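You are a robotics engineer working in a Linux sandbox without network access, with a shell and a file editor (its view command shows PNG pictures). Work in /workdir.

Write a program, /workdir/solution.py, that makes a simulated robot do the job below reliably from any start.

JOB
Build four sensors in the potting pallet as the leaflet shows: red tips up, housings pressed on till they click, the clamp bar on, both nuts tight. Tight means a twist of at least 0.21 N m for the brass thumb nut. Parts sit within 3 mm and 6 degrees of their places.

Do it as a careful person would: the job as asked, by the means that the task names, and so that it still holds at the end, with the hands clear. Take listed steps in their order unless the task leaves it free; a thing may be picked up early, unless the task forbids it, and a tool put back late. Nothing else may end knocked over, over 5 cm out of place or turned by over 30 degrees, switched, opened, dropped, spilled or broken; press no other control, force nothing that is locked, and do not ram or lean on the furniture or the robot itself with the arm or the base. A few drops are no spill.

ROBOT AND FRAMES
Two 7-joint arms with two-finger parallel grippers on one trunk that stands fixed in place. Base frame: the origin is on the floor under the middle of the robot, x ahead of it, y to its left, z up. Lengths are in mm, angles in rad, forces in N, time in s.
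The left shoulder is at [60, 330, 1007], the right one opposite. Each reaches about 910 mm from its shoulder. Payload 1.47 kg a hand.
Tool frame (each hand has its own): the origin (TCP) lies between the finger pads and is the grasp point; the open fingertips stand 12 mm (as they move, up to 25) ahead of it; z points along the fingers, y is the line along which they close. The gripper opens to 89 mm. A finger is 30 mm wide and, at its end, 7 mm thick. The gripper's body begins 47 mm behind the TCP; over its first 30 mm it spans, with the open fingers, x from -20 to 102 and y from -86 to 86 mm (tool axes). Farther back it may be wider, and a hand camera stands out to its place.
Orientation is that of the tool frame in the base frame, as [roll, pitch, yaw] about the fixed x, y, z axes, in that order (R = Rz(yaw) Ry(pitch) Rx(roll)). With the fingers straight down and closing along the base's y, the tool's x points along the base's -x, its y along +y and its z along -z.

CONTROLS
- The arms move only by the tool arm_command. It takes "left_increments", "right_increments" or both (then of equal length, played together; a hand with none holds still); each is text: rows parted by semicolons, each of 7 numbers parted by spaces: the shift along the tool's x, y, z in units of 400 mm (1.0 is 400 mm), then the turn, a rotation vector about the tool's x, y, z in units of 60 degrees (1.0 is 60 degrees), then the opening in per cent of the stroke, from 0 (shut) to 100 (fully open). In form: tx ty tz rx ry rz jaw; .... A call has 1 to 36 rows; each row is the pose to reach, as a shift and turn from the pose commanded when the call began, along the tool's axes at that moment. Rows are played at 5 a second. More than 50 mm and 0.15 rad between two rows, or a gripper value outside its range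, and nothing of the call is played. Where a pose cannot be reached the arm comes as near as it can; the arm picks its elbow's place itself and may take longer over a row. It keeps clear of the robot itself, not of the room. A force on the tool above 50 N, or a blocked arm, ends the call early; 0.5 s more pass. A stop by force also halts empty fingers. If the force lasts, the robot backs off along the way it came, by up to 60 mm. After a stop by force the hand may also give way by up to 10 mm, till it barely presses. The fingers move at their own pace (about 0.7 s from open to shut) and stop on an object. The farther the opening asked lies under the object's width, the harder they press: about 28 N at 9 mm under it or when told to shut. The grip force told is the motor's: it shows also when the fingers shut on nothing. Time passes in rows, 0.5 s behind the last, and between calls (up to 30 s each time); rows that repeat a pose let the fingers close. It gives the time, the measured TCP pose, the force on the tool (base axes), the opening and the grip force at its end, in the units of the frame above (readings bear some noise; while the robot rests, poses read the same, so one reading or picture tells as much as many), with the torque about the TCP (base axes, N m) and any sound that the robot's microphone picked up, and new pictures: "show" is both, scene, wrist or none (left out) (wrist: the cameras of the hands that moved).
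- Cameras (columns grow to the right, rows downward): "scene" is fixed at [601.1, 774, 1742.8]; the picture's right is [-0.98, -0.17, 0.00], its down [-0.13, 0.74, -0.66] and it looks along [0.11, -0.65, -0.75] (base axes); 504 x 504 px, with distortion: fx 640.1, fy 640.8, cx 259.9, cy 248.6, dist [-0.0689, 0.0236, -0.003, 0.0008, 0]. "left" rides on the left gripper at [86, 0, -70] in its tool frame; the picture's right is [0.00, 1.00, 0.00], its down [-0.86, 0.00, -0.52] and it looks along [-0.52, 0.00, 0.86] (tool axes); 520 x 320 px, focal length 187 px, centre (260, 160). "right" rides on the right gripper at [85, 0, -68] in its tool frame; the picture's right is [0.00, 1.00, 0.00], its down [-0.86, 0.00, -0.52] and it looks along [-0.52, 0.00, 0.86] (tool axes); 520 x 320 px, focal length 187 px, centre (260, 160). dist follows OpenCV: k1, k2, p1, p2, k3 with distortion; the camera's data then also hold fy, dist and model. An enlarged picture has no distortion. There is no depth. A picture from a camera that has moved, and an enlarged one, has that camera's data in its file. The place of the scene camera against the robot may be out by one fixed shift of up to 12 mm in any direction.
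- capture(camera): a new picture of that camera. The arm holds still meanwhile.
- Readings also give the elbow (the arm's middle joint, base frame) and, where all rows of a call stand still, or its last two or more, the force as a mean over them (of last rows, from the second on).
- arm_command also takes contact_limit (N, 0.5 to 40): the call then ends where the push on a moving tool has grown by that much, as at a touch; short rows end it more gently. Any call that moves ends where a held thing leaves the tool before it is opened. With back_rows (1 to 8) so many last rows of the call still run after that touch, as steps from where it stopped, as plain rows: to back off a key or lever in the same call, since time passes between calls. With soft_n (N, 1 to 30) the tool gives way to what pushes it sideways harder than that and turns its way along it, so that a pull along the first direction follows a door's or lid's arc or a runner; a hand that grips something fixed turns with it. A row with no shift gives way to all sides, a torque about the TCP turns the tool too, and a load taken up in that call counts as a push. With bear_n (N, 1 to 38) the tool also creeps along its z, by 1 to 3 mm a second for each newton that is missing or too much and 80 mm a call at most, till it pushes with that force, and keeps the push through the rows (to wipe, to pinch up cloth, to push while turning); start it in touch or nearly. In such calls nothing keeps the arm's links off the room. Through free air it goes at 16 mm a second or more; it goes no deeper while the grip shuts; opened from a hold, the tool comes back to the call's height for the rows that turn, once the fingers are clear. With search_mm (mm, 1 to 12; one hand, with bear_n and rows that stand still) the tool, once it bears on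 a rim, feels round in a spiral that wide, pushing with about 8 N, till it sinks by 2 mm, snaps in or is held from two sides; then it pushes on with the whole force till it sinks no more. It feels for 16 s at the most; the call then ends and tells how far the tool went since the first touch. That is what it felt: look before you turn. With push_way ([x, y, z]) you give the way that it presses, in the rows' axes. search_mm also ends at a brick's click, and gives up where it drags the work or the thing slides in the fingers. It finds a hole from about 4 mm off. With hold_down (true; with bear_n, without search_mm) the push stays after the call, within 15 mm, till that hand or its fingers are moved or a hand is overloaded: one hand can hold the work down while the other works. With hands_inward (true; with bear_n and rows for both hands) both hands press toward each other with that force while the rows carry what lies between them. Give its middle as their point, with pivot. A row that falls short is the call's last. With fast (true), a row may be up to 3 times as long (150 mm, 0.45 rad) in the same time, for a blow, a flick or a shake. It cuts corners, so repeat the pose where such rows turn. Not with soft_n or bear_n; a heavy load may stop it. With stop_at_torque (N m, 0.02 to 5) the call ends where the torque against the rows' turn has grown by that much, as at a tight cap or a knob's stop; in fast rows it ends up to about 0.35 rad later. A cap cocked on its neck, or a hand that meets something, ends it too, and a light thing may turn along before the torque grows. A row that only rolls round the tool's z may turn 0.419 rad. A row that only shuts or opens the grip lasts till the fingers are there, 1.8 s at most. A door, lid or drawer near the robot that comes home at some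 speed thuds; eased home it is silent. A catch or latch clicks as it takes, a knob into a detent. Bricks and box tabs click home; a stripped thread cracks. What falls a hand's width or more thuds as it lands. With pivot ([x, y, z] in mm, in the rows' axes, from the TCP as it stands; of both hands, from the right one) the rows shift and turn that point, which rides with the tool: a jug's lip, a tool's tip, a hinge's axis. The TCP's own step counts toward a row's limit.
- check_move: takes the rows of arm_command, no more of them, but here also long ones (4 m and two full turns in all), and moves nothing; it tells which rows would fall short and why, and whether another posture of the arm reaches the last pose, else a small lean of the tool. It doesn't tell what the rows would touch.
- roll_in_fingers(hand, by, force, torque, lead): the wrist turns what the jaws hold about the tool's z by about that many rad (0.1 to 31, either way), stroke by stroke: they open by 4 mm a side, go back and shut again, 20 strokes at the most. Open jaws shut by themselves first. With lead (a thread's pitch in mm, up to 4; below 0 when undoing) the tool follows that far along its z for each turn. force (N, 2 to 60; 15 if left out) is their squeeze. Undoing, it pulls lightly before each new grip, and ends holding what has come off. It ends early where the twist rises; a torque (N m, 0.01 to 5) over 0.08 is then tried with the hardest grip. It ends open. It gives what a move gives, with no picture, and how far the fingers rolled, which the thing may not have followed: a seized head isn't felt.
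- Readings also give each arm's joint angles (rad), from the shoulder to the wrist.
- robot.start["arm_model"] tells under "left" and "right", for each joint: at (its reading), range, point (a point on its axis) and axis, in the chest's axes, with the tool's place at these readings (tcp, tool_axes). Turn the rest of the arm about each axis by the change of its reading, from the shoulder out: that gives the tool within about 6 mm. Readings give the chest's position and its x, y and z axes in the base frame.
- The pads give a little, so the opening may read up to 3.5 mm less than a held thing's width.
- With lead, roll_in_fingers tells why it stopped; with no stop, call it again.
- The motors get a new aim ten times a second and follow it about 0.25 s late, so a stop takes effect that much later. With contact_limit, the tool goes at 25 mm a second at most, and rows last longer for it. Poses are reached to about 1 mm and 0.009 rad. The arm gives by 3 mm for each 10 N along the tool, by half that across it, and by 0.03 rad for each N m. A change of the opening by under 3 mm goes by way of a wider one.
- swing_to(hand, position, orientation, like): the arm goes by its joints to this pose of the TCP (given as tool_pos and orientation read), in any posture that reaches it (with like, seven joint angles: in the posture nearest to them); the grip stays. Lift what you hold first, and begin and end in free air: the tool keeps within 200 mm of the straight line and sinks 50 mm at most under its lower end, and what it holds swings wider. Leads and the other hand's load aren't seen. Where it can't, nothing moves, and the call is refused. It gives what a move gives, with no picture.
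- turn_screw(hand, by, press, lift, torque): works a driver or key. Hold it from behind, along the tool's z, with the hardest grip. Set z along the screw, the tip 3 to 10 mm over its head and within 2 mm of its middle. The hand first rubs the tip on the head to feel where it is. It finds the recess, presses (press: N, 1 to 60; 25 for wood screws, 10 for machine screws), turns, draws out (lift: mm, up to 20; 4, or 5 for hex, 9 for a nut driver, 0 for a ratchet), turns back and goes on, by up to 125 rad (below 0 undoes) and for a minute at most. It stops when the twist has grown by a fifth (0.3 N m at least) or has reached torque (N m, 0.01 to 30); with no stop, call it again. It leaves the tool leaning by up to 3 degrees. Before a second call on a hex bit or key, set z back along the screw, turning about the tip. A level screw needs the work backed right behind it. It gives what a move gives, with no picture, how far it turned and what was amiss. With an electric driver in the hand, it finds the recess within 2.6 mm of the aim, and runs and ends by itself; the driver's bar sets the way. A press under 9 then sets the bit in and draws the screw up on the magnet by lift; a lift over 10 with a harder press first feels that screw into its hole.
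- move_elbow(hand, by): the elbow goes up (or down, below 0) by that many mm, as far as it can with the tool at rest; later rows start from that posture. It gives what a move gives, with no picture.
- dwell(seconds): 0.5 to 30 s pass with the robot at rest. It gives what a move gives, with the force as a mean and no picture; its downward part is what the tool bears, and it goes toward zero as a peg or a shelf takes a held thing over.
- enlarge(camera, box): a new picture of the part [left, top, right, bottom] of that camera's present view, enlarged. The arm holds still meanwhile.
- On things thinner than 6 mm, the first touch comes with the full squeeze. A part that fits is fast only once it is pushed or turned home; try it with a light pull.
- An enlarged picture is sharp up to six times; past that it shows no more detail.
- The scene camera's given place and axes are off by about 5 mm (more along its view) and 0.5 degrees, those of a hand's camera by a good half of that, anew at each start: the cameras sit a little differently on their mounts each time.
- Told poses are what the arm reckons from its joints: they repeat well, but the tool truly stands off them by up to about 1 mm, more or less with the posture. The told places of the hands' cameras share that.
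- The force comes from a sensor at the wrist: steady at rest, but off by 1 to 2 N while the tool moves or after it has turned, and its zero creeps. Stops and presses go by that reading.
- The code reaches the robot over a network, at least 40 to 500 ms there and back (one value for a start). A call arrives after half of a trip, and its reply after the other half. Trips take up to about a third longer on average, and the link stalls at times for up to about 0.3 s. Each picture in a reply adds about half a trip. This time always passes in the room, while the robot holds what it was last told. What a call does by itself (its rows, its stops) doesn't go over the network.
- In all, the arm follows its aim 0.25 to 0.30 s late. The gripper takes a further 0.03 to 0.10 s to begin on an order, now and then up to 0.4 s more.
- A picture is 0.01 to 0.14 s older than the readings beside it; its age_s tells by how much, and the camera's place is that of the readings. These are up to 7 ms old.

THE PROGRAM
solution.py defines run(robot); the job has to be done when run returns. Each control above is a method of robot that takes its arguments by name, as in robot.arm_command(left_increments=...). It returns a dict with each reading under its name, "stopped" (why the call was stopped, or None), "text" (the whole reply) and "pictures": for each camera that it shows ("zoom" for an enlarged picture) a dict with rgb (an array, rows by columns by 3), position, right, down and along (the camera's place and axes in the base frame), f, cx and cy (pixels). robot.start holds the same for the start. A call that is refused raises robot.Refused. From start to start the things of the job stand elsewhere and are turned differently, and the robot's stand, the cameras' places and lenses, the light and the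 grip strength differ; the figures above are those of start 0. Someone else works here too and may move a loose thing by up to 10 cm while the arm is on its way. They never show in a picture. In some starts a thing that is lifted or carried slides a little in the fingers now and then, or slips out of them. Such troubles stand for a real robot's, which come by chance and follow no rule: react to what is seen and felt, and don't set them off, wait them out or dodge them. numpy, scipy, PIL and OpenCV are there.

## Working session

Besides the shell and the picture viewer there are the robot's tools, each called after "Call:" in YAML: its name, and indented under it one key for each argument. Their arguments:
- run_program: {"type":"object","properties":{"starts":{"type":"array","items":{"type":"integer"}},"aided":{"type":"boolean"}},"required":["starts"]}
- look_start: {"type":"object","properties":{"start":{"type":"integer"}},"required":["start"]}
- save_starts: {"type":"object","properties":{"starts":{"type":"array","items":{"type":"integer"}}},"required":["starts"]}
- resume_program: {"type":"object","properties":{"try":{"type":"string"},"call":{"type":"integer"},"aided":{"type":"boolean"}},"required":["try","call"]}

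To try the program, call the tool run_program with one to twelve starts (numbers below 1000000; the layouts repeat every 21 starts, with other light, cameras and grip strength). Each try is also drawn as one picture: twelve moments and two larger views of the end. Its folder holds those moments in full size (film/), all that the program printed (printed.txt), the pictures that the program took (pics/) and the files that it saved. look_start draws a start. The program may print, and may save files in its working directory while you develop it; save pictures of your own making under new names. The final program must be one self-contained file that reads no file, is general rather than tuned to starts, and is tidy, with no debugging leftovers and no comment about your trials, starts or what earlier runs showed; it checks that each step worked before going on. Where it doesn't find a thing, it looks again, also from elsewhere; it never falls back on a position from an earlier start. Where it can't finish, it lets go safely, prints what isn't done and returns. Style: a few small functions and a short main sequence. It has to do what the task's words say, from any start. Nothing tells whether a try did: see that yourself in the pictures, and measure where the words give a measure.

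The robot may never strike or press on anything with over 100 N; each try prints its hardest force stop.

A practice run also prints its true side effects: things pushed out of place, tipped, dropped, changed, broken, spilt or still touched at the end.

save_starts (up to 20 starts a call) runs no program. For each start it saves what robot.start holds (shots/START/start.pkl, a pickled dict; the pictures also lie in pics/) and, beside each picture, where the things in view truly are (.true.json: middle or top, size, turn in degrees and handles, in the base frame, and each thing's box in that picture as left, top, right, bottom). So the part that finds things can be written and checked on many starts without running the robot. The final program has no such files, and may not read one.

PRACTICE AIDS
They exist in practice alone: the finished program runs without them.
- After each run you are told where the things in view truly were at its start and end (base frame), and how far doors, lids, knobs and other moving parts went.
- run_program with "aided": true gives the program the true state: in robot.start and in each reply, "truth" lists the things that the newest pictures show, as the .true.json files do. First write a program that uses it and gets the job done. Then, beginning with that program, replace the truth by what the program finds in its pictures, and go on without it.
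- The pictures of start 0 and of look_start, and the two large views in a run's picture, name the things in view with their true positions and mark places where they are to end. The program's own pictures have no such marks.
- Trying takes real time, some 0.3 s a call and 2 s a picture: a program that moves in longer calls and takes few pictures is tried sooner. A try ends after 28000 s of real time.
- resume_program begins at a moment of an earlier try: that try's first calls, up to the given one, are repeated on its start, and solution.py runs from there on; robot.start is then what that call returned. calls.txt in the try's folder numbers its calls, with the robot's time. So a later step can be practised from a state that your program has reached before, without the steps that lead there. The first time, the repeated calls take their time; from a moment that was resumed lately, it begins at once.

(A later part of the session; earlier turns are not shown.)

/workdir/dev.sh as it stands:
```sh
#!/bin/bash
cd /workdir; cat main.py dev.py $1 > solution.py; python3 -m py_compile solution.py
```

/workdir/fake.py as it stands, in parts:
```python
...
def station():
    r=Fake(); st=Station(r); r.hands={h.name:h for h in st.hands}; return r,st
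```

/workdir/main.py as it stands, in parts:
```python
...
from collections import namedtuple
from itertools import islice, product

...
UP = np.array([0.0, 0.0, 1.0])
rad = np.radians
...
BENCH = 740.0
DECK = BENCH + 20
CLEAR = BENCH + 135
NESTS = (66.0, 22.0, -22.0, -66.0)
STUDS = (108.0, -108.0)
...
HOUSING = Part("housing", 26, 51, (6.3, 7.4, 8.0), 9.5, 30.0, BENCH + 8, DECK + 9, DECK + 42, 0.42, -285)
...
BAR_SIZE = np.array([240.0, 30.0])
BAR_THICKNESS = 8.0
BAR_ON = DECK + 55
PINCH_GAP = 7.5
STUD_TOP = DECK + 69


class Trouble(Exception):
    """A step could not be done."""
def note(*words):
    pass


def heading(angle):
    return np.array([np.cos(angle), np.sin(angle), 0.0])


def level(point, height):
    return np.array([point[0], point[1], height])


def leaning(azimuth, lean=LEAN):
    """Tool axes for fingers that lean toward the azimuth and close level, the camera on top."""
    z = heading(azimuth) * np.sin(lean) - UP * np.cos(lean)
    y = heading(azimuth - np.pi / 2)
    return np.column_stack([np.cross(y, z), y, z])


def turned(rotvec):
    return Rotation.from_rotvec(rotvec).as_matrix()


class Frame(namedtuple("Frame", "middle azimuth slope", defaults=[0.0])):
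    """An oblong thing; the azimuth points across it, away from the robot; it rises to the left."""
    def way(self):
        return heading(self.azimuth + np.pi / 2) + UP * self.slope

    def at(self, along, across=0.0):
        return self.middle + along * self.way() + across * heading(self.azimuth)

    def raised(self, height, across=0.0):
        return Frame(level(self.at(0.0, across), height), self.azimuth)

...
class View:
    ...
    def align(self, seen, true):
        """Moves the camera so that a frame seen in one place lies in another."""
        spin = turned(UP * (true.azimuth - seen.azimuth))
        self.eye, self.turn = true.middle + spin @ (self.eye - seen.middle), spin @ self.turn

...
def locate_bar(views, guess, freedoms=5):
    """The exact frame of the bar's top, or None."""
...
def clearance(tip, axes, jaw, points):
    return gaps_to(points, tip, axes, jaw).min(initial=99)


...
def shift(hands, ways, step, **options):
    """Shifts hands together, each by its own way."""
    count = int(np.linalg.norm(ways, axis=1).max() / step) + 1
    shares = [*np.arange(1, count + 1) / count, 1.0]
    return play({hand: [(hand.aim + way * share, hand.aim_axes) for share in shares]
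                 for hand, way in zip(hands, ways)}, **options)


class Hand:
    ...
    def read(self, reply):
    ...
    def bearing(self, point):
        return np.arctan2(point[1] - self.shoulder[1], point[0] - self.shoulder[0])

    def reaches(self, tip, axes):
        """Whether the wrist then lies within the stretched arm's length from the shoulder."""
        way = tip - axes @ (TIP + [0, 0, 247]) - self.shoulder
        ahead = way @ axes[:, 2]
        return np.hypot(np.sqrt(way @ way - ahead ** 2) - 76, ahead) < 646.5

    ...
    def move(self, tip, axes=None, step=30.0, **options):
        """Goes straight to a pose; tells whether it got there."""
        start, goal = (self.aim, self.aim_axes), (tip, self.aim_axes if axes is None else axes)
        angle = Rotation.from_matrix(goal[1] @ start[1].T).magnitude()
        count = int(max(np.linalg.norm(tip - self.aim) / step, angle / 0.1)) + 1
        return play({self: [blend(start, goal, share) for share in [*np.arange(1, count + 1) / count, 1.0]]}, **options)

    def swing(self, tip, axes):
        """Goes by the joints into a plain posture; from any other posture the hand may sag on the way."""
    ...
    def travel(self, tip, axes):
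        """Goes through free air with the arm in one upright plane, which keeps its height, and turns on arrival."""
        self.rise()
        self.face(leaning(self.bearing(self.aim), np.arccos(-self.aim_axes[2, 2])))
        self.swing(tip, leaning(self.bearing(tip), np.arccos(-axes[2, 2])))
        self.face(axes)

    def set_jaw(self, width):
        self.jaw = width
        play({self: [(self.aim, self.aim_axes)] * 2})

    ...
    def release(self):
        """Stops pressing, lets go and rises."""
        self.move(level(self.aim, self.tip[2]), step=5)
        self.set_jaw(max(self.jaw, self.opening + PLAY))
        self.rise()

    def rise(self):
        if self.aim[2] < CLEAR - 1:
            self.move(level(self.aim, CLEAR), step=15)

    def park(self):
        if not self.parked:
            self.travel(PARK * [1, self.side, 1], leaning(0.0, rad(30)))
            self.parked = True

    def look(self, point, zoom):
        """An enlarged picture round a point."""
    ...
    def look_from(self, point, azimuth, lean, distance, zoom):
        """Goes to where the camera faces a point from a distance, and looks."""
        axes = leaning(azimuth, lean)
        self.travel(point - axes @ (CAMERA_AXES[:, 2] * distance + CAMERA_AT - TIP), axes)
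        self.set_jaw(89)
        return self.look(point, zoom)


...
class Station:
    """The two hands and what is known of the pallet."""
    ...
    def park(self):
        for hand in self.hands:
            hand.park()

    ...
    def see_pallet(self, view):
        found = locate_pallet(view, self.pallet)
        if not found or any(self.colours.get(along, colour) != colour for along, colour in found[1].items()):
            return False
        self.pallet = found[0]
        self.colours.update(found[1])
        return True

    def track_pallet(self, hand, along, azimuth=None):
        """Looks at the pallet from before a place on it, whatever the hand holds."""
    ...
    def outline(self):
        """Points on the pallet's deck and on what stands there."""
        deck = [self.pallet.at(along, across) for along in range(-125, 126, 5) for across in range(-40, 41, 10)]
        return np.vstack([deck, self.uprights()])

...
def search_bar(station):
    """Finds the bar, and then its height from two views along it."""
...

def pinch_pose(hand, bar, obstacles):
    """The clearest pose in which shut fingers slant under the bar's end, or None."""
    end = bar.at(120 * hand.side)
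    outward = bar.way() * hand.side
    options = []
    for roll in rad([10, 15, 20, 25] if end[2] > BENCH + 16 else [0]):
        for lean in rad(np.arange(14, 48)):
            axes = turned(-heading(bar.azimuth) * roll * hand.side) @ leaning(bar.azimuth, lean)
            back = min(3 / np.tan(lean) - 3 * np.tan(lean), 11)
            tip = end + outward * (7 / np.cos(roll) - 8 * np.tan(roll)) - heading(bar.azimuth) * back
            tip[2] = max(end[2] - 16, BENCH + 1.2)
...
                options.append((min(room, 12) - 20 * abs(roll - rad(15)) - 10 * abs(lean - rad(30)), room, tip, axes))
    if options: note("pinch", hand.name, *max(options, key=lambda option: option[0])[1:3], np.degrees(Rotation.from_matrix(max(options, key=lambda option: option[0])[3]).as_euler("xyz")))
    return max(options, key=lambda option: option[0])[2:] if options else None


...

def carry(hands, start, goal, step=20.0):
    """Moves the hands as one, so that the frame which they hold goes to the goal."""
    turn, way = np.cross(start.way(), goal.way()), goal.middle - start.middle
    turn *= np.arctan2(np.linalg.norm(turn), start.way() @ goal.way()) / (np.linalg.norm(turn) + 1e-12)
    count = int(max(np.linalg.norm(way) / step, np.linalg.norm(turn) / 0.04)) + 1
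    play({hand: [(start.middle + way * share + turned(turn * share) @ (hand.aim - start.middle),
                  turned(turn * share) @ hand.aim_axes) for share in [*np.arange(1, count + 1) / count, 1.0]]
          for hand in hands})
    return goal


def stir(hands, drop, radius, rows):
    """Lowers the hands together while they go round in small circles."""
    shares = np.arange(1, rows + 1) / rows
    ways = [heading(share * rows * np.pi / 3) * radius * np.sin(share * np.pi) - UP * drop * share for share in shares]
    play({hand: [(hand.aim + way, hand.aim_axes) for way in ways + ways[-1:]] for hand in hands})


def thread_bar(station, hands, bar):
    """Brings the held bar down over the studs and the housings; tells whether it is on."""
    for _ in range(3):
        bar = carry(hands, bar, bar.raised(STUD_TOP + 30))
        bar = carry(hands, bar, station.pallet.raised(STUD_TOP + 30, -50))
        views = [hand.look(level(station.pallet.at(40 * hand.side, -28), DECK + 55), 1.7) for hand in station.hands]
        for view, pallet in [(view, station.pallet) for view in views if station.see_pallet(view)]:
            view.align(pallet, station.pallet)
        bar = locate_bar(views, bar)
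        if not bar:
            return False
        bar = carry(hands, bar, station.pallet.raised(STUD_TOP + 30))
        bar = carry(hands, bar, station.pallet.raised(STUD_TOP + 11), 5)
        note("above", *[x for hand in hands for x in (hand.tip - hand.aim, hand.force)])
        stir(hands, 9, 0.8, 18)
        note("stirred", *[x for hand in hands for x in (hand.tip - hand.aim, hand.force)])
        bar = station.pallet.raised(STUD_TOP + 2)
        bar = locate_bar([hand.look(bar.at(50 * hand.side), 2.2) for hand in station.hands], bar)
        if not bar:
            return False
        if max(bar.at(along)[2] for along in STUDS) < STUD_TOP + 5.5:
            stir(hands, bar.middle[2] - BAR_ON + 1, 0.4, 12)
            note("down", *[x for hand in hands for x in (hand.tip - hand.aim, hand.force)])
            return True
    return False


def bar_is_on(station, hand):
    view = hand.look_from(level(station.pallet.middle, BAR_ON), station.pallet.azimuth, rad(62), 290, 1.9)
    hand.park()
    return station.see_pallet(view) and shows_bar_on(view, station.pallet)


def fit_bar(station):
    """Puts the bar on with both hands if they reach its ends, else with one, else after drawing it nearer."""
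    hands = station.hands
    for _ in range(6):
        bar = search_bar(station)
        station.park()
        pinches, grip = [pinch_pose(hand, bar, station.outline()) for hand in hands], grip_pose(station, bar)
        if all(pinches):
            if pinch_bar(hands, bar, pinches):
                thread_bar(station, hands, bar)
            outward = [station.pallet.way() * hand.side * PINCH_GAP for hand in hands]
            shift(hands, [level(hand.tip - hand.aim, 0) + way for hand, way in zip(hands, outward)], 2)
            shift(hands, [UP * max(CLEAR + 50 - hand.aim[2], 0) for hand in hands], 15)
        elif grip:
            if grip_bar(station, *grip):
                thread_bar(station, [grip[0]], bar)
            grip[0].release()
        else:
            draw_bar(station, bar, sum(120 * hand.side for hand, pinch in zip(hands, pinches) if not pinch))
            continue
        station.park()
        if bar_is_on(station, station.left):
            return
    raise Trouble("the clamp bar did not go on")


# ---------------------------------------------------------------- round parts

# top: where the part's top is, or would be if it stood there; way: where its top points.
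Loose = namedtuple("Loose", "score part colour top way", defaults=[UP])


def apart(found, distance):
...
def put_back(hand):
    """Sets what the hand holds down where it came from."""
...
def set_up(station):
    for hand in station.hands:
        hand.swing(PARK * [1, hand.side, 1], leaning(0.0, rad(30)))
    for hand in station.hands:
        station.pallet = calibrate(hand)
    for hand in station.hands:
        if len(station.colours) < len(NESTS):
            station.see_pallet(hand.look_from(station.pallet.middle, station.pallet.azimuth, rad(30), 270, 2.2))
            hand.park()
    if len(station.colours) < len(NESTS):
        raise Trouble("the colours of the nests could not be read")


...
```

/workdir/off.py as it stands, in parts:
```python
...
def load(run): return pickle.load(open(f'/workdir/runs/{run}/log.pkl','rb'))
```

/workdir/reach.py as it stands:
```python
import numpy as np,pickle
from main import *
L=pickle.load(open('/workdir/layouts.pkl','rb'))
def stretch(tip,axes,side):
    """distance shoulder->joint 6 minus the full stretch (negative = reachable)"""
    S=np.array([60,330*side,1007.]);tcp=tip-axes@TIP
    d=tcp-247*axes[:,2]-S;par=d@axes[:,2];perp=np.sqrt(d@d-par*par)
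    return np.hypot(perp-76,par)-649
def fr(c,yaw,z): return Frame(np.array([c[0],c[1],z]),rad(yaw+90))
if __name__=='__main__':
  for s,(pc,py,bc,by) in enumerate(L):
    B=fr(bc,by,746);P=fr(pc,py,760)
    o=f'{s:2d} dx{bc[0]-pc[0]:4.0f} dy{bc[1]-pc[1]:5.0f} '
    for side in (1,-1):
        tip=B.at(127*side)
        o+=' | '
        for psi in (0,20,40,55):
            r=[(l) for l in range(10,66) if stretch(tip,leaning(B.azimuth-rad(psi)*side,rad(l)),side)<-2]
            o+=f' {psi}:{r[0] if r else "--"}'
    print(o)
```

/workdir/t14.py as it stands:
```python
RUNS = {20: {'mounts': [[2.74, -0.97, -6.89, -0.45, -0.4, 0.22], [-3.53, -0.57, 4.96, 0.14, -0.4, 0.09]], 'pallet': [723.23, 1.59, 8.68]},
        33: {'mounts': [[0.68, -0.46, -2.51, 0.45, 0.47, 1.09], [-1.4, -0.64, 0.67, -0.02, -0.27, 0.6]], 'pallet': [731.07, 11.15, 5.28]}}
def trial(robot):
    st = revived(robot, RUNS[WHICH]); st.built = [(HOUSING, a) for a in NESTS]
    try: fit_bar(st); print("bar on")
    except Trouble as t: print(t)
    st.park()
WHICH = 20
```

```bash
cd /workdir && cat > r23.py <<'E'
from reach import *
import types,collections
R=types.SimpleNamespace(start=pickle.load(open('shots/0/start.pkl','rb')))
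st=Station(R); st.built=[(HOUSING,a) for a in NESTS]
rng=np.random.default_rng(0)
def best(hand,bar,O,yaws,rolls,lo=14):
    end=bar.at(120*hand.side); outward=bar.way()*hand.side; res=(-99,)
    for yaw,roll,lean in product(rad(yaws),rad(rolls),rad(np.arange(lo,48,1))):
        axes=turned(UP*yaw*hand.side)@turned(-heading(bar.azimuth)*roll*hand.side)@leaning(bar.azimuth,lean)
        back=min(3/np.tan(lean)-3*np.tan(lean),11)
        tip=end+outward*(7/np.cos(roll)-8*np.tan(roll)+10*abs(yaw))-heading(bar.azimuth)*back; tip[2]=end[2]-16
        if all(hand.reaches(tip+outward*g+UP*z,axes) for g in (-6,7.5) for z in (0,110)):
            res=max(res,(round(float(min(clearance(tip+outward*g,axes,0,O) for g in (0,7.5))),1),*[int(round(a)) for a in np.degrees([yaw,roll,lean])]))
    return res
cases=[((739,21,-7),(857,-66,4)),((752,2,-2),(855,-32,3)),((731,23,-1),(840,-46,10))]
while len(cases)<250:
    p=(rng.uniform(700,755),rng.uniform(-20,25),rng.uniform(-14,14)); b=(rng.uniform(822,885),rng.uniform(-115,90),rng.uniform(-14,14))
    d=min(np.linalg.norm([b[0]-60,b[1]-s*330,756-1007]) for s in (1,-1))
    P=Frame(np.array([p[0],p[1],DECK]),rad(p[2]));B=Frame(np.array([b[0],b[1],DECK]),rad(b[2]))
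    gap=min((B.at(a,-30)-P.middle)@heading(P.azimuth) for a in (-120,120) )
    if d<910 and 95<b[0]-p[0]<170 and gap>45: cases.append((p,b))
for i,(p,b) in enumerate(cases):
    st.pallet=Frame(np.array([p[0],p[1],DECK]),rad(p[2]));B=Frame(np.array([b[0],b[1],DECK]),rad(b[2]));O=st.outline()
    for h in st.hands:
        r=best(h,B,O,[0],[10,15,20,25])
        if -99<r[0]<(8 if i<3 else 2):
            print(np.round(p),np.round(b),h.name,r,'roll+',best(h,B,O,[0],[30,35,40]),'yaw10',best(h,B,O,[-10,10],[10,15,20,25]),'yaw20',best(h,B,O,[-20,20],[10,15,20,25]),'yaw30',best(h,B,O,[-30,30],[10,15,20,25]))
E
time python3 r23.py
```

```text
[739  21  -7] [857 -66   4] left (2.3, 0, 15, 26) roll+ (-1.9, 0, 40, 19) yaw10 (2.8, 10, 25, 18) yaw20 (2.8, -20, 15, 30) yaw30 (1.9, -30, 15, 33)
[752   2  -2] [855 -32   3] left (6.8, 0, 25, 20) roll+ (14.2, 0, 40, 17) yaw10 (5.8, 10, 25, 16) yaw20 (13.3, -20, 25, 29) yaw30 (22.3, -30, 25, 35)
[731  23  -1] [840 -46  10] left (7.4, 0, 10, 18) roll+ (-6.6, 0, 40, 14) yaw10 (6.9, 10, 10, 18) yaw20 (7.3, -20, 25, 18) yaw30 (6.7, -30, 10, 21)
[744.  22.  -7.] [856. -24.  12.] left (-0.3, 0, 15, 16) roll+ (-1.7, 0, 30, 14) yaw10 (2.4, 10, 10, 19) yaw20 (3.1, 20, 15, 14) yaw30 (2.4, -30, 25, 24)
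[753.  -3.   1.] [859.  59. -10.] right (-0.3, 0, 10, 25) roll+ (-5.8, 0, 35, 16) yaw10 (-0.7, 10, 15, 21) yaw20 (0.8, 20, 20, 14) yaw30 (-2.6, 30, 15, 28)
[748.   1.  12.] [870.  73. -10.] right (-4.3, 0, 15, 27) roll+ (-8.4, 0, 40, 15) yaw10 (-3.3, 10, 20, 22) yaw20 (-5.0, 20, 15, 30) yaw30 (-7.9, 30, 20, 29)
[743.   5.  -8.] [ 857. -113.    6.] left (-6.3, 0, 20, 31) roll+ (-10.5, 0, 40, 20) yaw10 (-3.9, 10, 25, 23) yaw20 (-4.8, 20, 25, 20) yaw30 (-6.2, 30, 25, 19)
[741. -16.  -2.] [847. -74.  12.] left (0.6, 0, 10, 27) roll+ (-4.5, 0, 35, 14) yaw10 (0.9, 10, 15, 17) yaw20 (-3.0, -20, 25, 19) yaw30 (-2.6, -30, 15, 23)
[739.   2.  14.] [871.  55.  -7.] right (-6.6, 0, 25, 23) roll+ (-0.0, 0, 40, 19) yaw10 (-4.9, -10, 25, 27) yaw20 (-5.7, -20, 25, 31) yaw30 (3.2, -30, 25, 36)
[742.   2.   6.] [842.  67.  -7.] right (-0.5, 0, 10, 25) roll+ (-4.2, 0, 35, 14) yaw10 (2.7, 10, 10, 23) yaw20 (-1.3, 20, 20, 15) yaw30 (-2.5, 30, 10, 29)
[744.   0.  11.] [860.  47.  -9.] right (-3.9, 0, 25, 17) roll+ (-0.6, 0, 40, 14) yaw10 (-2.7, 10, 10, 25) yaw20 (-1.5, 20, 20, 14) yaw30 (4.9, -30, 25, 32)
[753.  12.  12.] [881.  49. -11.] right (-5.9, 0, 25, 23) roll+ (-0.5, 0, 40, 17) yaw10 (-6.4, -10, 25, 26) yaw20 (-1.8, -20, 25, 35) yaw30 (5.5, -30, 25, 35)
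[740.   5.  13.] [848.  87.  -2.] right (-4.0, 0, 10, 29) roll+ (-9.7, 0, 35, 24) yaw10 (-4.3, 10, 15, 26) yaw20 (-3.3, 20, 20, 21) yaw30 (-4.6, 30, 20, 23)
[755.  21.  -6.] [873. -97.  12.] left (-5.2, 0, 25, 25) roll+ (-9.1, 0, 30, 21) yaw10 (-5.1, 10, 25, 21) yaw20 (-7.1, 20, 25, 19) yaw30 (-6.6, -30, 20, 34)
[726.   5.  -6.] [ 851. -106.    9.] left (0.5, 0, 10, 29) roll+ (1.1, 0, 35, 15) yaw10 (4.5, -10, 25, 23) yaw20 (4.6, -20, 10, 28) yaw30 (5.3, -30, 25, 31)
[750.  14.  -0.] [ 875. -114.    5.] left (-5.0, 0, 25, 36) roll+ (-9.3, 0, 40, 30) yaw10 (-8.2, -10, 15, 41) yaw20 (-5.9, -20, 25, 42) yaw30 (-6.1, -30, 10, 44)
[738.  -3.  12.] [874.  60. -11.] right (-3.1, 0, 15, 26) roll+ (-1.8, 0, 40, 14) yaw10 (-4.2, 10, 15, 26) yaw20 (-2.7, 20, 20, 20) yaw30 (-3.3, 30, 20, 21)
[748.  -4.  12.] [881.  49.  -3.] right (-5.0, 0, 25, 31) roll+ (0.2, 0, 40, 28) yaw10 (-3.9, -10, 25, 34) yaw20 (0.8, -20, 25, 39) yaw30 (8.0, -30, 25, 45)
[750.  12.  -8.] [883. -45.   9.] left (-3.1, 0, 10, 32) roll+ (1.9, 0, 40, 19) yaw10 (-2.9, -10, 25, 28) yaw20 (-3.6, -20, 25, 32) yaw30 (0.9, -30, 25, 37)
[715.  -3.  10.] [822.  67.  -5.] right (1.2, 0, 10, 22) roll+ (-4.7, 0, 35, 14) yaw10 (6.1, 10, 10, 18) yaw20 (5.5, 20, 10, 18) yaw30 (3.5, 30, 10, 21)
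[734.  22. -12.] [856. -69.   6.] left (-1.1, 0, 20, 23) roll+ (-8.6, 0, 40, 16) yaw10 (0.6, -10, 10, 27) yaw20 (-1.0, 20, 15, 28) yaw30 (0.7, 30, 20, 17)
[750.  -1.   8.] [885. -99.   6.] left (-1.0, 0, 25, 37) roll+ (6.9, 0, 35, 32) yaw10 (6.1, -10, 25, 39) yaw20 (6.2, -20, 20, 42) yaw30 (6.7, -30, 20, 47)
[753.  -8.   4.] [870. -85.  10.] left (-1.5, 0, 20, 25) roll+ (1.5, 0, 40, 16) yaw10 (-0.7, -10, 25, 26) yaw20 (3.9, -20, 25, 29) yaw30 (2.5, -30, 20, 33)
[737. -11.  -3.] [843. -64.   8.] left (-1.8, 0, 25, 14) roll+ (-1.9, 0, 40, 14) yaw10 (1.6, -10, 25, 18) yaw20 (1.7, -20, 25, 22) yaw30 (1.5, -30, 25, 33)
[740.   5. -13.] [ 844. -113.   -5.] left (-8.8, 0, 10, 37) roll+ (-10.2, 0, 30, 33) yaw10 (-4.6, 10, 15, 35) yaw20 (-6.0, 20, 20, 32) yaw30 (-4.9, 30, 25, 26)
[733.  -3. -14.] [850. -60.  14.] left (1.8, 0, 15, 17) roll+ (-2.3, 0, 35, 14) yaw10 (2.1, -10, 10, 20) yaw20 (1.2, -20, 10, 21) yaw30 (1.4, -30, 25, 22)
[747.  -1.  -4.] [878. -97.  13.] left (-4.8, 0, 15, 32) roll+ (-7.5, 0, 35, 19) yaw10 (-5.3, -10, 25, 27) yaw20 (-2.2, 20, 25, 20) yaw30 (-6.3, -30, 10, 34)
[719. -12. -13.] [ 843. -102.   -9.] left (1.8, 0, 25, 36) roll+ (1.7, 0, 40, 36) yaw10 (6.6, 10, 15, 36) yaw20 (5.1, 20, 20, 33) yaw30 (2.7, 30, 25, 28)
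[755.   5. -11.] [876. -27.   4.] left (-2.9, 0, 25, 26) roll+ (7.8, 0, 40, 23) yaw10 (0.1, -10, 25, 35) yaw20 (9.9, -20, 25, 34) yaw30 (20.5, -30, 25, 40)
[724. -19.  -8.] [867. -92.  14.] left (1.7, 0, 20, 22) roll+ (-2.9, 0, 35, 14) yaw10 (1.5, -10, 10, 29) yaw20 (4.6, -20, 25, 25) yaw30 (4.2, -30, 20, 29)
real	1m14.156s
user	1m14.265s
sys	0m0.060s
```

```bash
cd /workdir && for d in runs/034_* runs/023_* runs/021_*; do echo -n "$d  pallet: "; grep -m1 "\] pallet" $d/log.txt | sed 's/.*pallet [0-9]* //' | cut -c1-32 | tr '\n' ' '; grep "pick nut" $d/log.txt | sed 's/.*brass [0-9.]* //' | cut -d']' -f1 | tr '\n' ' '; echo; done
```

```text
runs/034_start17  pallet: [733.92   0.92 760.  ] -5.07 0.1 [635.9  102.87 754.   [610.35 -54.85 754.   
runs/034_start18  pallet: [714.29  15.04 760.  ] -1.78 0.1 [562.59 -25.48 754.   [610.57 -74.79 754.   
runs/034_start20  pallet: [722.4    2.59 760.  ] 8.86 0.15 
runs/034_start33  pallet: [732.92  14.25 760.  ] 5.34 0.32 
runs/034_start34  pallet: [748.68  12.97 760.  ] 6.51 0.33 [656.15  74.9  754.   [580.93  15.79 754.   
runs/034_start35  pallet: [707.2   -4.98 760.  ] -5.61 0.2 [597.11 -24.44 754.   [591.83  63.62 754.   
runs/023_start11  pallet: [727.07  -3.86 760.  ] -10.59 0. [487 t989 v93 [554 t1221 v98 
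runs/023_start12  pallet: [732.72  13.34 760.  ] 6.03 0.24 [570 t1061 v104 [595 t1120 v109 
runs/023_start13  pallet: [749.33  12.19 760.  ] 6.60 0.18 [474 t936 v90 [540 t1160 v95 
runs/023_start14  pallet: [707.66  -5.51 760.  ] -5.66 0.0 
runs/023_start15  pallet: [731.18  22.35 760.  ] -1.77 0.2 [486 t807 v90 [552 t1010 v95 
runs/023_start16  pallet: [743.   -16.43 760.  ] 4.63 0.15 [492 t909 v90 [517 t967 v95 [542 t1026 v100 [567 t1084 v105 
runs/023_start19  pallet: [739.29  20.11 760.  ] -6.64 0.1 [479 t930 v90 [546 t1154 v95 
runs/021_start10  pallet: [711.66  20.03 760.  ] -7.28 0.1 
runs/021_start6  pallet: [735.45  16.77 760.  ] -8.32 0.2 
runs/021_start7  pallet: [729.29  17.9  760.  ] 0.78 0.12 
runs/021_start8  pallet: [722.4   15.83 760.  ] 13.82 0.1 [609 t1107 v118 [679 t1337 v124 
runs/021_start9  pallet: [701.76  -9.9  760.  ] 2.46 0.15 [566 t876 v115 [635 t1085 v121 
```

View /workdir/runs/035_start20/film.png

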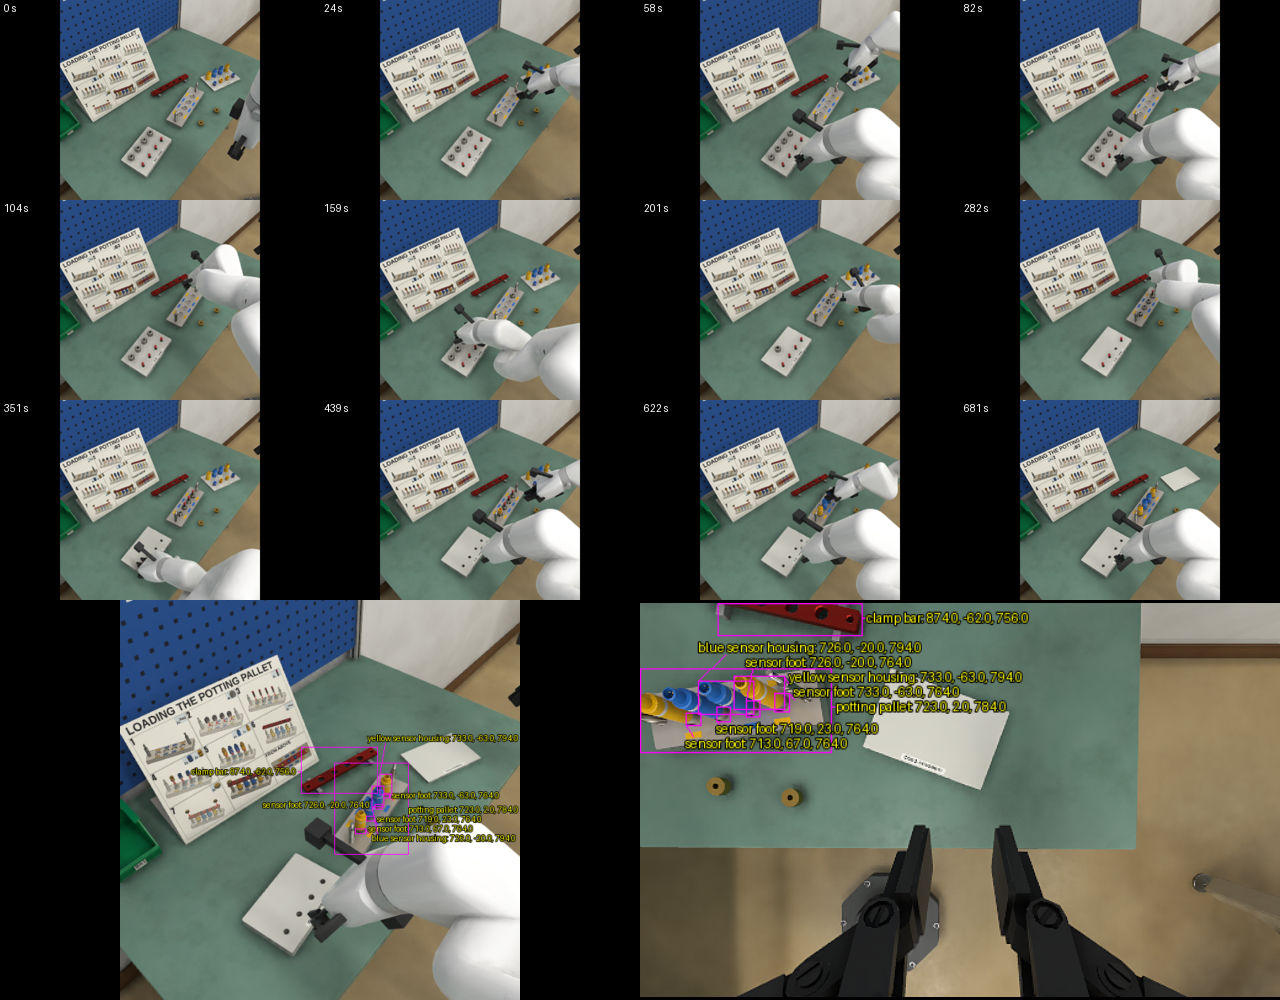

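```bash
cd /workdir && python3 - <<'E'
s=open('main.py').read()
a=s.index('def pinch_pose('); b=s.index('def carry(')
s=s[:a]+'''# room: how far the hand then stays from the loaded pallet.
Hold = namedtuple("Hold", "room hand tip axes")


def pinch_hold(station, hand, bar):
    """The best pose in which shut fingers slant under the bar's end, or None."""
    end, outward, obstacles, options = bar.at(120 * hand.side), bar.way() * hand.side, station.outline(), []
    for roll, lean in product(rad([10, 15, 20, 25] if end[2] > BENCH + 16 else [0]), rad(np.arange(14, 48))):
        axes = turned(-heading(bar.azimuth) * roll * hand.side) @ leaning(bar.azimuth, lean)
        back = min(3 / np.tan(lean) - 3 * np.tan(lean), 11)
        tip = end + outward * (7 / np.cos(roll) - 8 * np.tan(roll)) - heading(bar.azimuth) * back
        tip[2] = max(end[2] - 16, BENCH + 1.2)
        if all(hand.reaches(tip + outward * gap + UP * z, axes) for gap in (-6, PINCH_GAP) for z in (0, 110)):
            room = min(clearance(tip + outward * gap, axes, 0, obstacles) for gap in (0, PINCH_GAP))
            merit = min(room, 12) - 20 * abs(roll - rad(15)) - 10 * abs(lean - rad(30))
            options.append((merit, Hold(room, hand, tip, axes)))
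    return max(options, key=lambda option: option[0])[1] if options else None


def grip_hold(station, bar):
    """A pose in which one hand leans along the bar and takes it across its width, or None."""
    tip = bar.middle - UP * min(BAR_THICKNESS + 3, bar.middle[2] - BENCH - 1)
    for lean, hand in product(rad([45, 50, 55, 60]), station.hands):
        axes = leaning(bar.azimuth - hand.side * np.pi / 2, lean)
        if all(hand.reaches(tip + heading(hand.bearing(tip)) * 12 + UP * z, axes) for z in (0, 120)):
            return Hold(clearance(tip, axes, BAR_SIZE[1] + 16, station.outline()), hand, tip, axes)
    return None


def hook_hold(station, bar, side):
    """The clearest pose with a finger tip in a hole on one side of the bar."""
    options = []
    for along, hand, lean in product((22 * side, 66 * side), station.hands, rad(np.arange(32, 53))):
        tip = bar.at(along) - UP * BAR_THICKNESS
        axes = leaning(hand.bearing(tip), lean)
        if hand.reaches(tip, axes):
            room = clearance(tip - heading(bar.azimuth) * DRAW, axes, 0, station.outline())
            options.append(Hold(room, hand, tip, axes))
    if not options:
        raise Trouble("the clamp bar lies out of reach")
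    return max(options, key=lambda hold: hold.room)


def draw_bar(bar, hold):
    """Draws the bar a little nearer by a hole."""
    _, hand, tip, axes = hold
    hand.set_jaw(0)
    hand.travel(level(tip, CLEAR), axes)
    hand.move(tip + UP * 20, step=15, contact_limit=8)
    hand.move(tip - UP, step=2, contact_limit=3)
    note("hooked", hand.tip - tip, hand.aim - hand.tip, hand.force)
    hand.move(hand.aim - heading(bar.azimuth) * DRAW, step=2, contact_limit=8)
    note("drawn", hand.tip - tip, hand.force)
    hand.rise()


def draw_pallet(station, hand):
    """Draws the pallet's end a little nearer by its stud, to make room behind it."""
    along = STUDS[0] * hand.side
    station.track_pallet(hand, along, station.pallet.azimuth)
    hand.jaw = 26
    hand.move(level(station.pallet.at(along), CLEAR))
    if hand.move(level(hand.aim, BAR_ON - 16), step=5, contact_limit=6):
        hand.set_jaw(0)
        hand.move(hand.aim - heading(station.pallet.azimuth) * (DRAW + 4), step=2, contact_limit=15)
        note("pallet drawn", hand.tip - hand.aim, hand.force, hand.opening)
        hand.move(hand.tip)
    hand.release()
    station.track_pallet(hand, along)


def pinch_bar(bar, holds):
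    """Takes the bar between the shut fingers of both hands; tells whether they press on it."""
    hands = [hold.hand for hold in holds]
    inward = np.array([-bar.way() * hand.side for hand in hands])
    for (_, hand, tip, axes), way in zip(holds, inward):
        hand.set_jaw(0)
        hand.swing(level(tip - way * PINCH_GAP, CLEAR + 50) - heading(bar.azimuth) * 50, axes)
        hand.move(tip - way * PINCH_GAP + UP * 100)
        seen = locate_bar([hand.look(bar.at(50 * hand.side), 2.2)], bar, 3) or bar  # each arm has its own error
        note("own error", seen.at(120 * hand.side) - bar.at(120 * hand.side))
        hand.move(hand.aim + seen.at(120 * hand.side) - bar.at(120 * hand.side))
    if not shift(hands, [-UP * 100] * 2, 5, contact_limit=5):
        return False
    zeros = np.array([hand.force for hand in hands])
    shift(hands, inward * (PINCH_GAP + 2), 3)
    for _ in range(8):
        pushes = ((zeros - [hand.force for hand in hands]) * inward).sum(1)
        note("pushes", pushes, *[hand.tip - hand.aim for hand in hands])
        if pushes.min() > 7:
            return True
        shift(hands, inward * 1.5, 1.5)
    return False


def unpinch(station):
    hands = station.hands
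    outward = [station.pallet.way() * hand.side * PINCH_GAP for hand in hands]
    shift(hands, [level(hand.tip - hand.aim, 0) + way for hand, way in zip(hands, outward)], 2)
    shift(hands, [UP * max(CLEAR + 50 - hand.aim[2], 0) for hand in hands], 15)


def grip_bar(station, hold):
    """Takes the bar with one hand, while the other goes to watch the pallet; tells whether the hand has it."""
    _, hand, tip, axes = hold
    hand.travel(level(tip, CLEAR), axes)
    hand.set_jaw(BAR_SIZE[1] + 16)
    if not hand.move(tip, step=5, contact_limit=5):
        return False
    hand.set_jaw(0)
    note("bar gripped", hand.opening, hand.joints)
    other = station.other(hand)
    watch = level(station.pallet.at(70 * other.side, -25), BAR_ON)
    other.look_from(watch, other.bearing(watch), rad(45), 260, 1.7)
    return abs(hand.opening - BAR_SIZE[1]) < 3


'''+s[b:]
a=s.index('def fit_bar(station):'); b=s.index('# ---------------------------------------------------------------- round parts')
s=s[:a]+'''def fit_bar(station):
    """Puts the bar on with both hands if they reach its ends, else with one, else after drawing it nearer."""
    room = ROOM
    for _ in range(8):
        bar = search_bar(station)
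        station.park()
        pinches, grip = [pinch_hold(station, hand, bar) for hand in station.hands], grip_hold(station, bar)
        holds = pinches if all(pinches) else [grip or hook_hold(station, bar, -1 if pinches[0] else 1)]
        for h in holds: note("hold", h.room, h.hand.name, h.tip, np.degrees(Rotation.from_matrix(h.axes).as_euler("xyz")))  # DEV
        tightest = min(holds, key=lambda hold: hold.room)
        if tightest.room < room:
            draw_pallet(station, tightest.hand)
            continue
        if all(pinches):
            if pinch_bar(bar, pinches):
                thread_bar(station, station.hands, bar)
            unpinch(station)
        elif grip:
            if grip_bar(station, grip):
                thread_bar(station, [grip.hand], bar)
            grip.hand.release()
        else:
            draw_bar(bar, holds[0])
            continue
        station.park()
        if bar_is_on(station, station.left):
            return
        room += 3
    raise Trouble("the clamp bar did not go on")


'''+s[b:]
s=s.replace('''PINCH_GAP = 7.5
''','''PINCH_GAP = 7.5
DRAW = 10.0
ROOM = 1.0
''')
open('main.py','w').write(s)
E
cat > c2.py <<'E'
import pickle,types
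from main import *
L=pickle.load(open('layouts.pkl','rb'))+[([722.5,2,784],-81.2,[874,-62,756],-103)]
st=Station(types.SimpleNamespace(start=pickle.load(open('shots/0/start.pkl','rb'))))
for s,(pc,py,bc,by) in enumerate(L):
    st.pallet=Frame(np.array([pc[0],pc[1],DECK]),rad(py+90)); bar=Frame(np.array([bc[0],bc[1],DECK]),rad(by+90))
    st.built=[(HOUSING,a) for a in NESTS]
    p=[pinch_hold(st,h,bar) for h in st.hands]
    hs=p if all(p) else [grip_hold(st,bar) or hook_hold(st,bar,-1 if p[0] else 1)]
    print(s,*[f'{h.hand.name} room {h.room:.1f} lean {np.degrees(np.arccos(-h.axes[2,2])):.0f} |' for h in hs])
E
python3 c2.py | sed -n '6p;10p;20,21p'; ./dev.sh t14.py
```

```text
5 left room 5.0 lean 29 | right room 45.4 lean 33 |
9 left room 53.2 lean 55 |
19 left room 2.3 lean 30 | right room 94.0 lean 33 |
20 right room 8.9 lean 43 |
```

Call:
resume_program:
  try: "034_start20"
  call: 418

```text
start 20: the program ran to its end; ended at 789 s after 80 calls; force stops 0; side effects: none; picture: runs/036_start20/film.png
truly, at the start (base frame, mm): potting pallet middle [723.0, 2.0, 784.0], turned -81.0 degrees; sensor foot middle [725.0, 369.0, 772.0], turned -82.0 degrees; red-tipped core middle [668.0, 361.0, 765.0], turned -82.0 degrees; yellow coil middle [679.0, -259.0, 759.0], turned -110.0 degrees; sensor foot middle [731.0, 326.0, 772.0], turned -82.0 degrees; red-tipped core middle [674.0, 317.0, 765.0], turned -82.0 degrees; blue coil middle [694.0, -218.0, 759.0], turned -110.0 degrees; sensor foot middle [738.0, 282.0, 772.0], turned -82.0 degrees; red-tipped core middle [680.0, 274.0, 765.0], turned -82.0 degrees; blue coil middle [648.0, -342.0, 759.0], turned -110.0 degrees; sensor foot middle [744.0, 239.0, 772.0], turned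 -82.0 degrees; red-tipped core middle [686.0, 230.0, 765.0], turned -82.0 degrees; yellow coil middle [663.0, -301.0, 759.0], turned -110.0 degrees; clamp bar middle [874.0, -62.0, 756.0], turned -103.0 degrees; yellow sensor housing middle [703.0, -362.0, 773.0], turned -110.0 degrees; blue sensor housing middle [718.0, -321.0, 773.0], turned -110.0 degrees
truly, at the end (base frame, mm): potting pallet middle [723.0, 2.0, 784.0], turned -81.0 degrees; sensor foot middle [719.0, 23.0, 764.0], turned -121.0 degrees; sensor foot middle [713.0, 67.0, 764.0], turned -83.0 degrees; sensor foot middle [726.0, -20.0, 764.0], turned -105.0 degrees; sensor foot middle [733.0, -63.0, 764.0], turned -111.0 degrees; clamp bar middle [723.0, 1.0, 811.0], turned -81.0 degrees; yellow sensor housing middle [733.0, -63.0, 794.0], turned -86.0 degrees; blue sensor housing middle [726.0, -20.0, 794.0], turned -61.0 degrees; blue sensor housing middle [719.0, 23.0, 794.0], turned -56.0 degrees; yellow sensor housing middle [713.0, 67.0, 794.0], turned -51.0 degrees; brass thumb nut middle [611.0, 39.0, 747.0], turned -97.0 degrees; brass thumb nut middle [594.0, -73.0, 747.0], turned -107.0 degrees; kit board middle [705.0, 300.0, 751.0], turned -82.0 degrees; kit board middle [697.0, -290.0, 744.0], turned -110.0 degrees
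bar on
```

```bash
cd /workdir; cut -c1-200 runs/036_start20/log.txt; sed -i 's/^WHICH = .*/WHICH = 33/' t14.py; echo 'ROOM = 18.0' >> t14.py; ./dev.sh t14.py
```

```text
[7 t668 v0] pallet 4 [722.35   2.71 760.  ] 8.94 0.37
[17 t679 v2] bar 12 [873.95 -61.47 760.6 ] -12.71 0.13 0.43
[17 t679 v2] bar 12 [874.15 -61.54 760.  ] -12.76 0.00 0.44
[19 t682 v2] hold 8.81 right [879.01 -40.08 752.  ] [180.   -43.    19.49]
[23 t694 v2] hooked [ 0.31  0.25 -0.04] [-0.31 -0.25 -0.96] [ 0.7 -0.4  1.4]
[24 t696 v2] drawn [-9.85  2.66 -0.25] [0.  0.3 0.7]
[31 t708 v3] pallet 4 [722.59   2.5  760.  ] 8.86 0.41
[41 t720 v5] bar 12 [864.1  -58.66 760.95] -10.52 0.53 0.49
[41 t720 v5] bar 12 [864.4  -58.66 760.  ] -10.70 0.00 1.03
[43 t724 v5] hold 39.81 left [887.21  64.35 744.  ] [159.88 -41.21   2.87]
[43 t724 v5] hold 47.16 right [ 837.78 -180.94  744.  ] [-162.81  -28.88  -19.19]
[47 t730 v6] bar 4 [864.14 -58.92 760.  ] -10.84 0.00 0.48
[47 t730 v6] own error [ 0.03 -0.32  0.  ]
[52 t738 v7] bar 4 [865.06 -60.22 760.  ] -10.74 0.00 0.40
[52 t738 v7] own error [ 0.57 -1.55  0.  ]
[55 t746 v7] pushes [2.8  3.42] [0.41 3.56 0.83] [ 0.09 -3.17 -0.03]
[56 t747 v7] pushes [4.5  4.76] [1.12 4.88 0.92] [ 0.2  -4.69 -0.04]
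[57 t748 v7] pushes [6.55 6.76] [1.73 6.01 1.11] [ 0.13 -6.39  0.05]
[58 t749 v7] pushes [7.65 8.29] [1.54 7.43 1.1 ] [ 0.34 -8.01  0.04]
[62 t754 v9] pallet 8 [723.63   1.72 760.  ] 8.84 0.53
[62 t754 v9] bar 9 [674.36  -1.97 856.15] 8.72 -0.53 0.83
[64 t758 v9] above [-0.49  7.98 -2.11] [-0.9  6.7 -0.7] [ 1.92 -7.39  0.03] [ 1.  -6.8 -0.5]
[65 t762 v9] stirred [-0.65  8.21 -2.73] [-1.3  7.2 -0.4] [ 2.06 -7.05  2.34] [-1.4 -7.   2.6]
[67 t762 v11] bar 9 [723.51   1.38 832.33] 9.02 -0.81 0.80
[68 t766 v11] down [0.13 8.29 0.25] [-1.4  7.3  1.3] [ 1.98 -7.29  0.85] [ 0.6 -7.1  0.8]
[80 t788 v12] pallet 4 [722.4    2.28 760.  ] 8.79 0.14
[80 t788 v12] bar edge [-0.5, -0.5, -0.8, -1.0]
```

Call:
resume_program:
  try: "034_start33"
  call: 423

```text
start 33: the program ran to its end; ended at 906 s after 86 calls; force stops 0; side effects: none; picture: runs/037_start33/film.png
truly, at the start (base frame, mm): potting pallet middle [732.0, 13.0, 784.0], turned -84.0 degrees; sensor foot middle [681.0, 334.0, 772.0], turned -88.0 degrees; red-tipped core middle [623.0, 332.0, 765.0], turned -88.0 degrees; yellow coil middle [580.0, -245.0, 759.0], turned -96.0 degrees; sensor foot middle [682.0, 290.0, 772.0], turned -88.0 degrees; red-tipped core middle [625.0, 288.0, 765.0], turned -88.0 degrees; blue coil middle [584.0, -201.0, 759.0], turned -96.0 degrees; sensor foot middle [684.0, 246.0, 772.0], turned -88.0 degrees; red-tipped core middle [626.0, 244.0, 765.0], turned -88.0 degrees; blue coil middle [571.0, -333.0, 759.0], turned -96.0 degrees; sensor foot middle [685.0, 202.0, 772.0], turned -88.0 degrees; red-tipped core middle [627.0, 200.0, 765.0], turned -88.0 degrees; yellow coil middle [575.0, -289.0, 759.0], turned -96.0 degrees; clamp bar middle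 [839.0, -58.0, 756.0], turned -90.0 degrees; yellow sensor housing middle [629.0, -338.0, 773.0], turned -96.0 degrees; blue sensor housing middle [633.0, -295.0, 773.0], turned -96.0 degrees
truly, at the end (base frame, mm): potting pallet middle [726.0, 14.0, 784.0], turned -81.0 degrees; sensor foot middle [716.0, 79.0, 764.0], turned -97.0 degrees; red-tipped core middle [722.0, 36.0, 782.0], turned -106.0 degrees; yellow coil middle [736.0, -52.0, 785.0], turned -80.0 degrees; sensor foot middle [722.0, 36.0, 764.0], turned -89.0 degrees; red-tipped core middle [730.0, -8.0, 782.0], turned -105.0 degrees; blue coil middle [730.0, -8.0, 785.0], turned -80.0 degrees; sensor foot middle [736.0, -51.0, 764.0], turned -107.0 degrees; red-tipped core middle [716.0, 79.0, 782.0], turned -92.0 degrees; sensor foot middle [729.0, -8.0, 764.0], turned -100.0 degrees; red-tipped core middle [737.0, -51.0, 782.0], turned -102.0 degrees; yellow coil middle [716.0, 79.0, 785.0], turned -66.0 degrees; clamp bar middle [726.0, 14.0, 811.0], turned -82.0 degrees; yellow sensor housing middle [736.0, -51.0, 794.0], turned -75.0 degrees; blue sensor housing middle [722.0, 36.0, 794.0], turned -62.0 degrees; blue sensor housing middle [729.0, -8.0, 794.0], turned -75.0 degrees
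bar on
```

```bash
cd /workdir; cut -c1-200 runs/037_start33/log.txt; cp main.py main_v7.py; ./dev.sh
```

```text
[7 t768 v0] pallet 4 [732.82  15.27 760.  ] 5.29 0.18
[17 t780 v2] bar 10 [839.99 -56.84 760.47] -0.34 0.18 1.28
[17 t780 v2] bar 10 [840.14 -56.91 760.  ] -0.38 0.00 1.26
[19 t785 v2] hold 13.21 left [836.93  68.21 744.  ] [163.12 -26.97   7.45]
[19 t785 v2] hold 61.82 right [ 835.84 -181.99  744.  ] [-162.81  -28.88   -8.88]
[22 t790 v3] pallet 4 [731.96  13.27 760.  ] 5.32 0.07
[26 t800 v3] pallet drawn [1.52 1.5  0.75] [ 4.2 -1.3 -0.3] 14.80
[32 t809 v4] pallet 4 [725.9  13.6 760. ] 8.30 0.39
[36 t816 v5] pallet 4 [726.75  15.79 760.  ] 8.42 0.10
[46 t828 v7] bar 10 [840.54 -56.83 759.46] -0.41 -0.17 0.95
[46 t828 v7] bar 10 [840.38 -56.75 760.  ] -0.36 0.00 0.93
[48 t833 v7] hold 19.44 left [837.7   68.37 744.  ] [162.81 -28.88   8.14]
[48 t833 v7] hold 63.57 right [ 836.13 -181.83  744.  ] [-162.81  -28.88   -8.86]
[52 t841 v8] bar 4 [838.37 -56.47 760.  ] -0.62 0.00 0.21
[52 t841 v8] own error [-1.46  0.28  0.  ]
[57 t849 v9] bar 4 [838.25 -60.65 760.  ] -0.37 0.00 1.33
[57 t849 v9] own error [-2.14 -3.9   0.  ]
[60 t858 v9] pushes [3.1 2.6] [0.7  2.36 0.56] [ 0.7  -2.66 -0.54]
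[61 t860 v9] pushes [4.3 3.8] [1.1  3.76 0.56] [ 0.57 -3.99 -0.62]
[62 t861 v9] pushes [5.6 5.1] [1.26 4.91 0.55] [ 0.67 -5.83 -0.53]
[63 t862 v9] pushes [6.9 6.3] [1.97 6.13 0.34] [ 1.36 -7.28 -0.54]
[64 t864 v9] pushes [8.3 7.9] [2.25 7.58 0.33] [ 0.98 -8.61 -0.45]
[68 t868 v11] pallet 6 [725.45  13.91 760.  ] 8.50 0.52
[68 t868 v11] pallet 8 [725.    11.54 760.  ] 8.55 0.92
[68 t868 v11] bar 9 [677.56   1.21 856.59] 8.81 -0.73 1.11
[70 t873 v11] above [ 0.3   7.41 -0.42] [-1.1  7.6 -0.3] [ 2.06 -8.31 -0.92] [ 1.1 -7.8 -0.7]
[71 t877 v11] stirred [ 0.5   7.41 -0.72] [-1.   8.  -0.2] [ 2.07 -8.5  -0.02] [ 0.8 -7.9 -0.8]
[73 t877 v13] bar 9 [724.91  12.65 831.49] 8.09 0.02 0.69
[74 t882 v13] down [ 0.4   7.41 -0.82] [-1.4  8.5 -0.1] [ 2.48 -8.71  0.86] [ 1.7 -7.8  0.7]
[86 t906 v14] pallet 4 [727.51  14.53 760.  ] 8.41 0.34
[86 t906 v14] bar edge [-1.2, -1.0, -0.8, -0.5]
```

```bash
cd /workdir && python3 - <<'E'
s=open('main.py').read()
def rep(a,b):
    global s
    assert s.count(a)==1,(s.count(a),a)
    s=s.replace(a,b)
a=s.index('def thread_bar('); b=s.index('def bar_is_on(')
s=s[:a]+'''def thread_bar(station, hands, bar):
    """Brings the held bar down over the studs and the housings, or else back to where it lay."""
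    source, high = bar, STUD_TOP + 30
    for back in (50, 35, 65):
        bar = carry(hands, bar, bar.raised(high))
        bar = carry(hands, bar, station.pallet.raised(high, -back))
        views = [hand.look(level(station.pallet.at(40 * hand.side, -28), BAR_ON), 1.7) for hand in station.hands]
        for view, pallet in [(view, station.pallet) for view in views if station.see_pallet(view)]:
            view.align(pallet, station.pallet)
        seen = locate_bar(views, bar)
        if not seen:
            continue
        bar = carry(hands, seen, station.pallet.raised(high))
        carry(hands, bar, station.pallet.raised(STUD_TOP + 11), 5)
        note("above", *[x for hand in hands for x in (hand.tip - hand.aim, hand.force)])
        stir(hands, 9, 0.8, 18)
        note("stirred", *[x for hand in hands for x in (hand.tip - hand.aim, hand.force)])
        bar = station.pallet.raised(STUD_TOP + 2)
        seen = locate_bar([hand.look(bar.at(50 * hand.side), 2.2) for hand in station.hands], bar)
        if seen and max(seen.at(along)[2] for along in STUDS) < STUD_TOP + 5.5:
            stir(hands, seen.middle[2] - BAR_ON + 1, 0.4, 12)
            note("down", *[x for hand in hands for x in (hand.tip - hand.aim, hand.force)])
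            return
    carry(hands, carry(hands, bar, bar.raised(high)), source.raised(high))
    shift(hands, [UP * (source.middle[2] - high)] * len(hands), 4, contact_limit=4)


'''+s[b:]
rep('''    note("bar gripped", hand.opening, hand.joints)
''','''    hand.source = tip, axes
    note("bar gripped", hand.opening, hand.joints)
''')
rep('''    for hand in station.hands:
        put_back(hand)
        hand.park()''','''    for hand in station.hands:
        with suppress(robot.Refused):
            put_back(hand)
            hand.park()''')
rep('''from itertools import''','''from contextlib import suppress
from itertools import''')
open('main.py','w').write(s)
E
cp main.py main_v7.py; ./dev.sh; cat sumlog.py
```

```text
import sys,re,glob
pat = re.compile(r"MISSED|JAM|AGAIN|harder|>>|Traceback|Refused|wring|bar |Stopped|LYING|NOTE")
for run in sys.argv[1:]:
  for d in sorted(glob.glob(f'runs/{run}*')):
    L=open(d+'/log.txt').read().split('\n'); print('==',d); step=''; last=None
    for l in L:
        if 'STEP' in l: step=l.split('STEP')[1]
        if pat.search(l) and not re.search('heard: snap|torque grew',l):
            l=l.replace('; the commanded pose is now the measured one','').replace('arm_command ','')
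            print(step if step!=last else '', l[:230]); last=step
```

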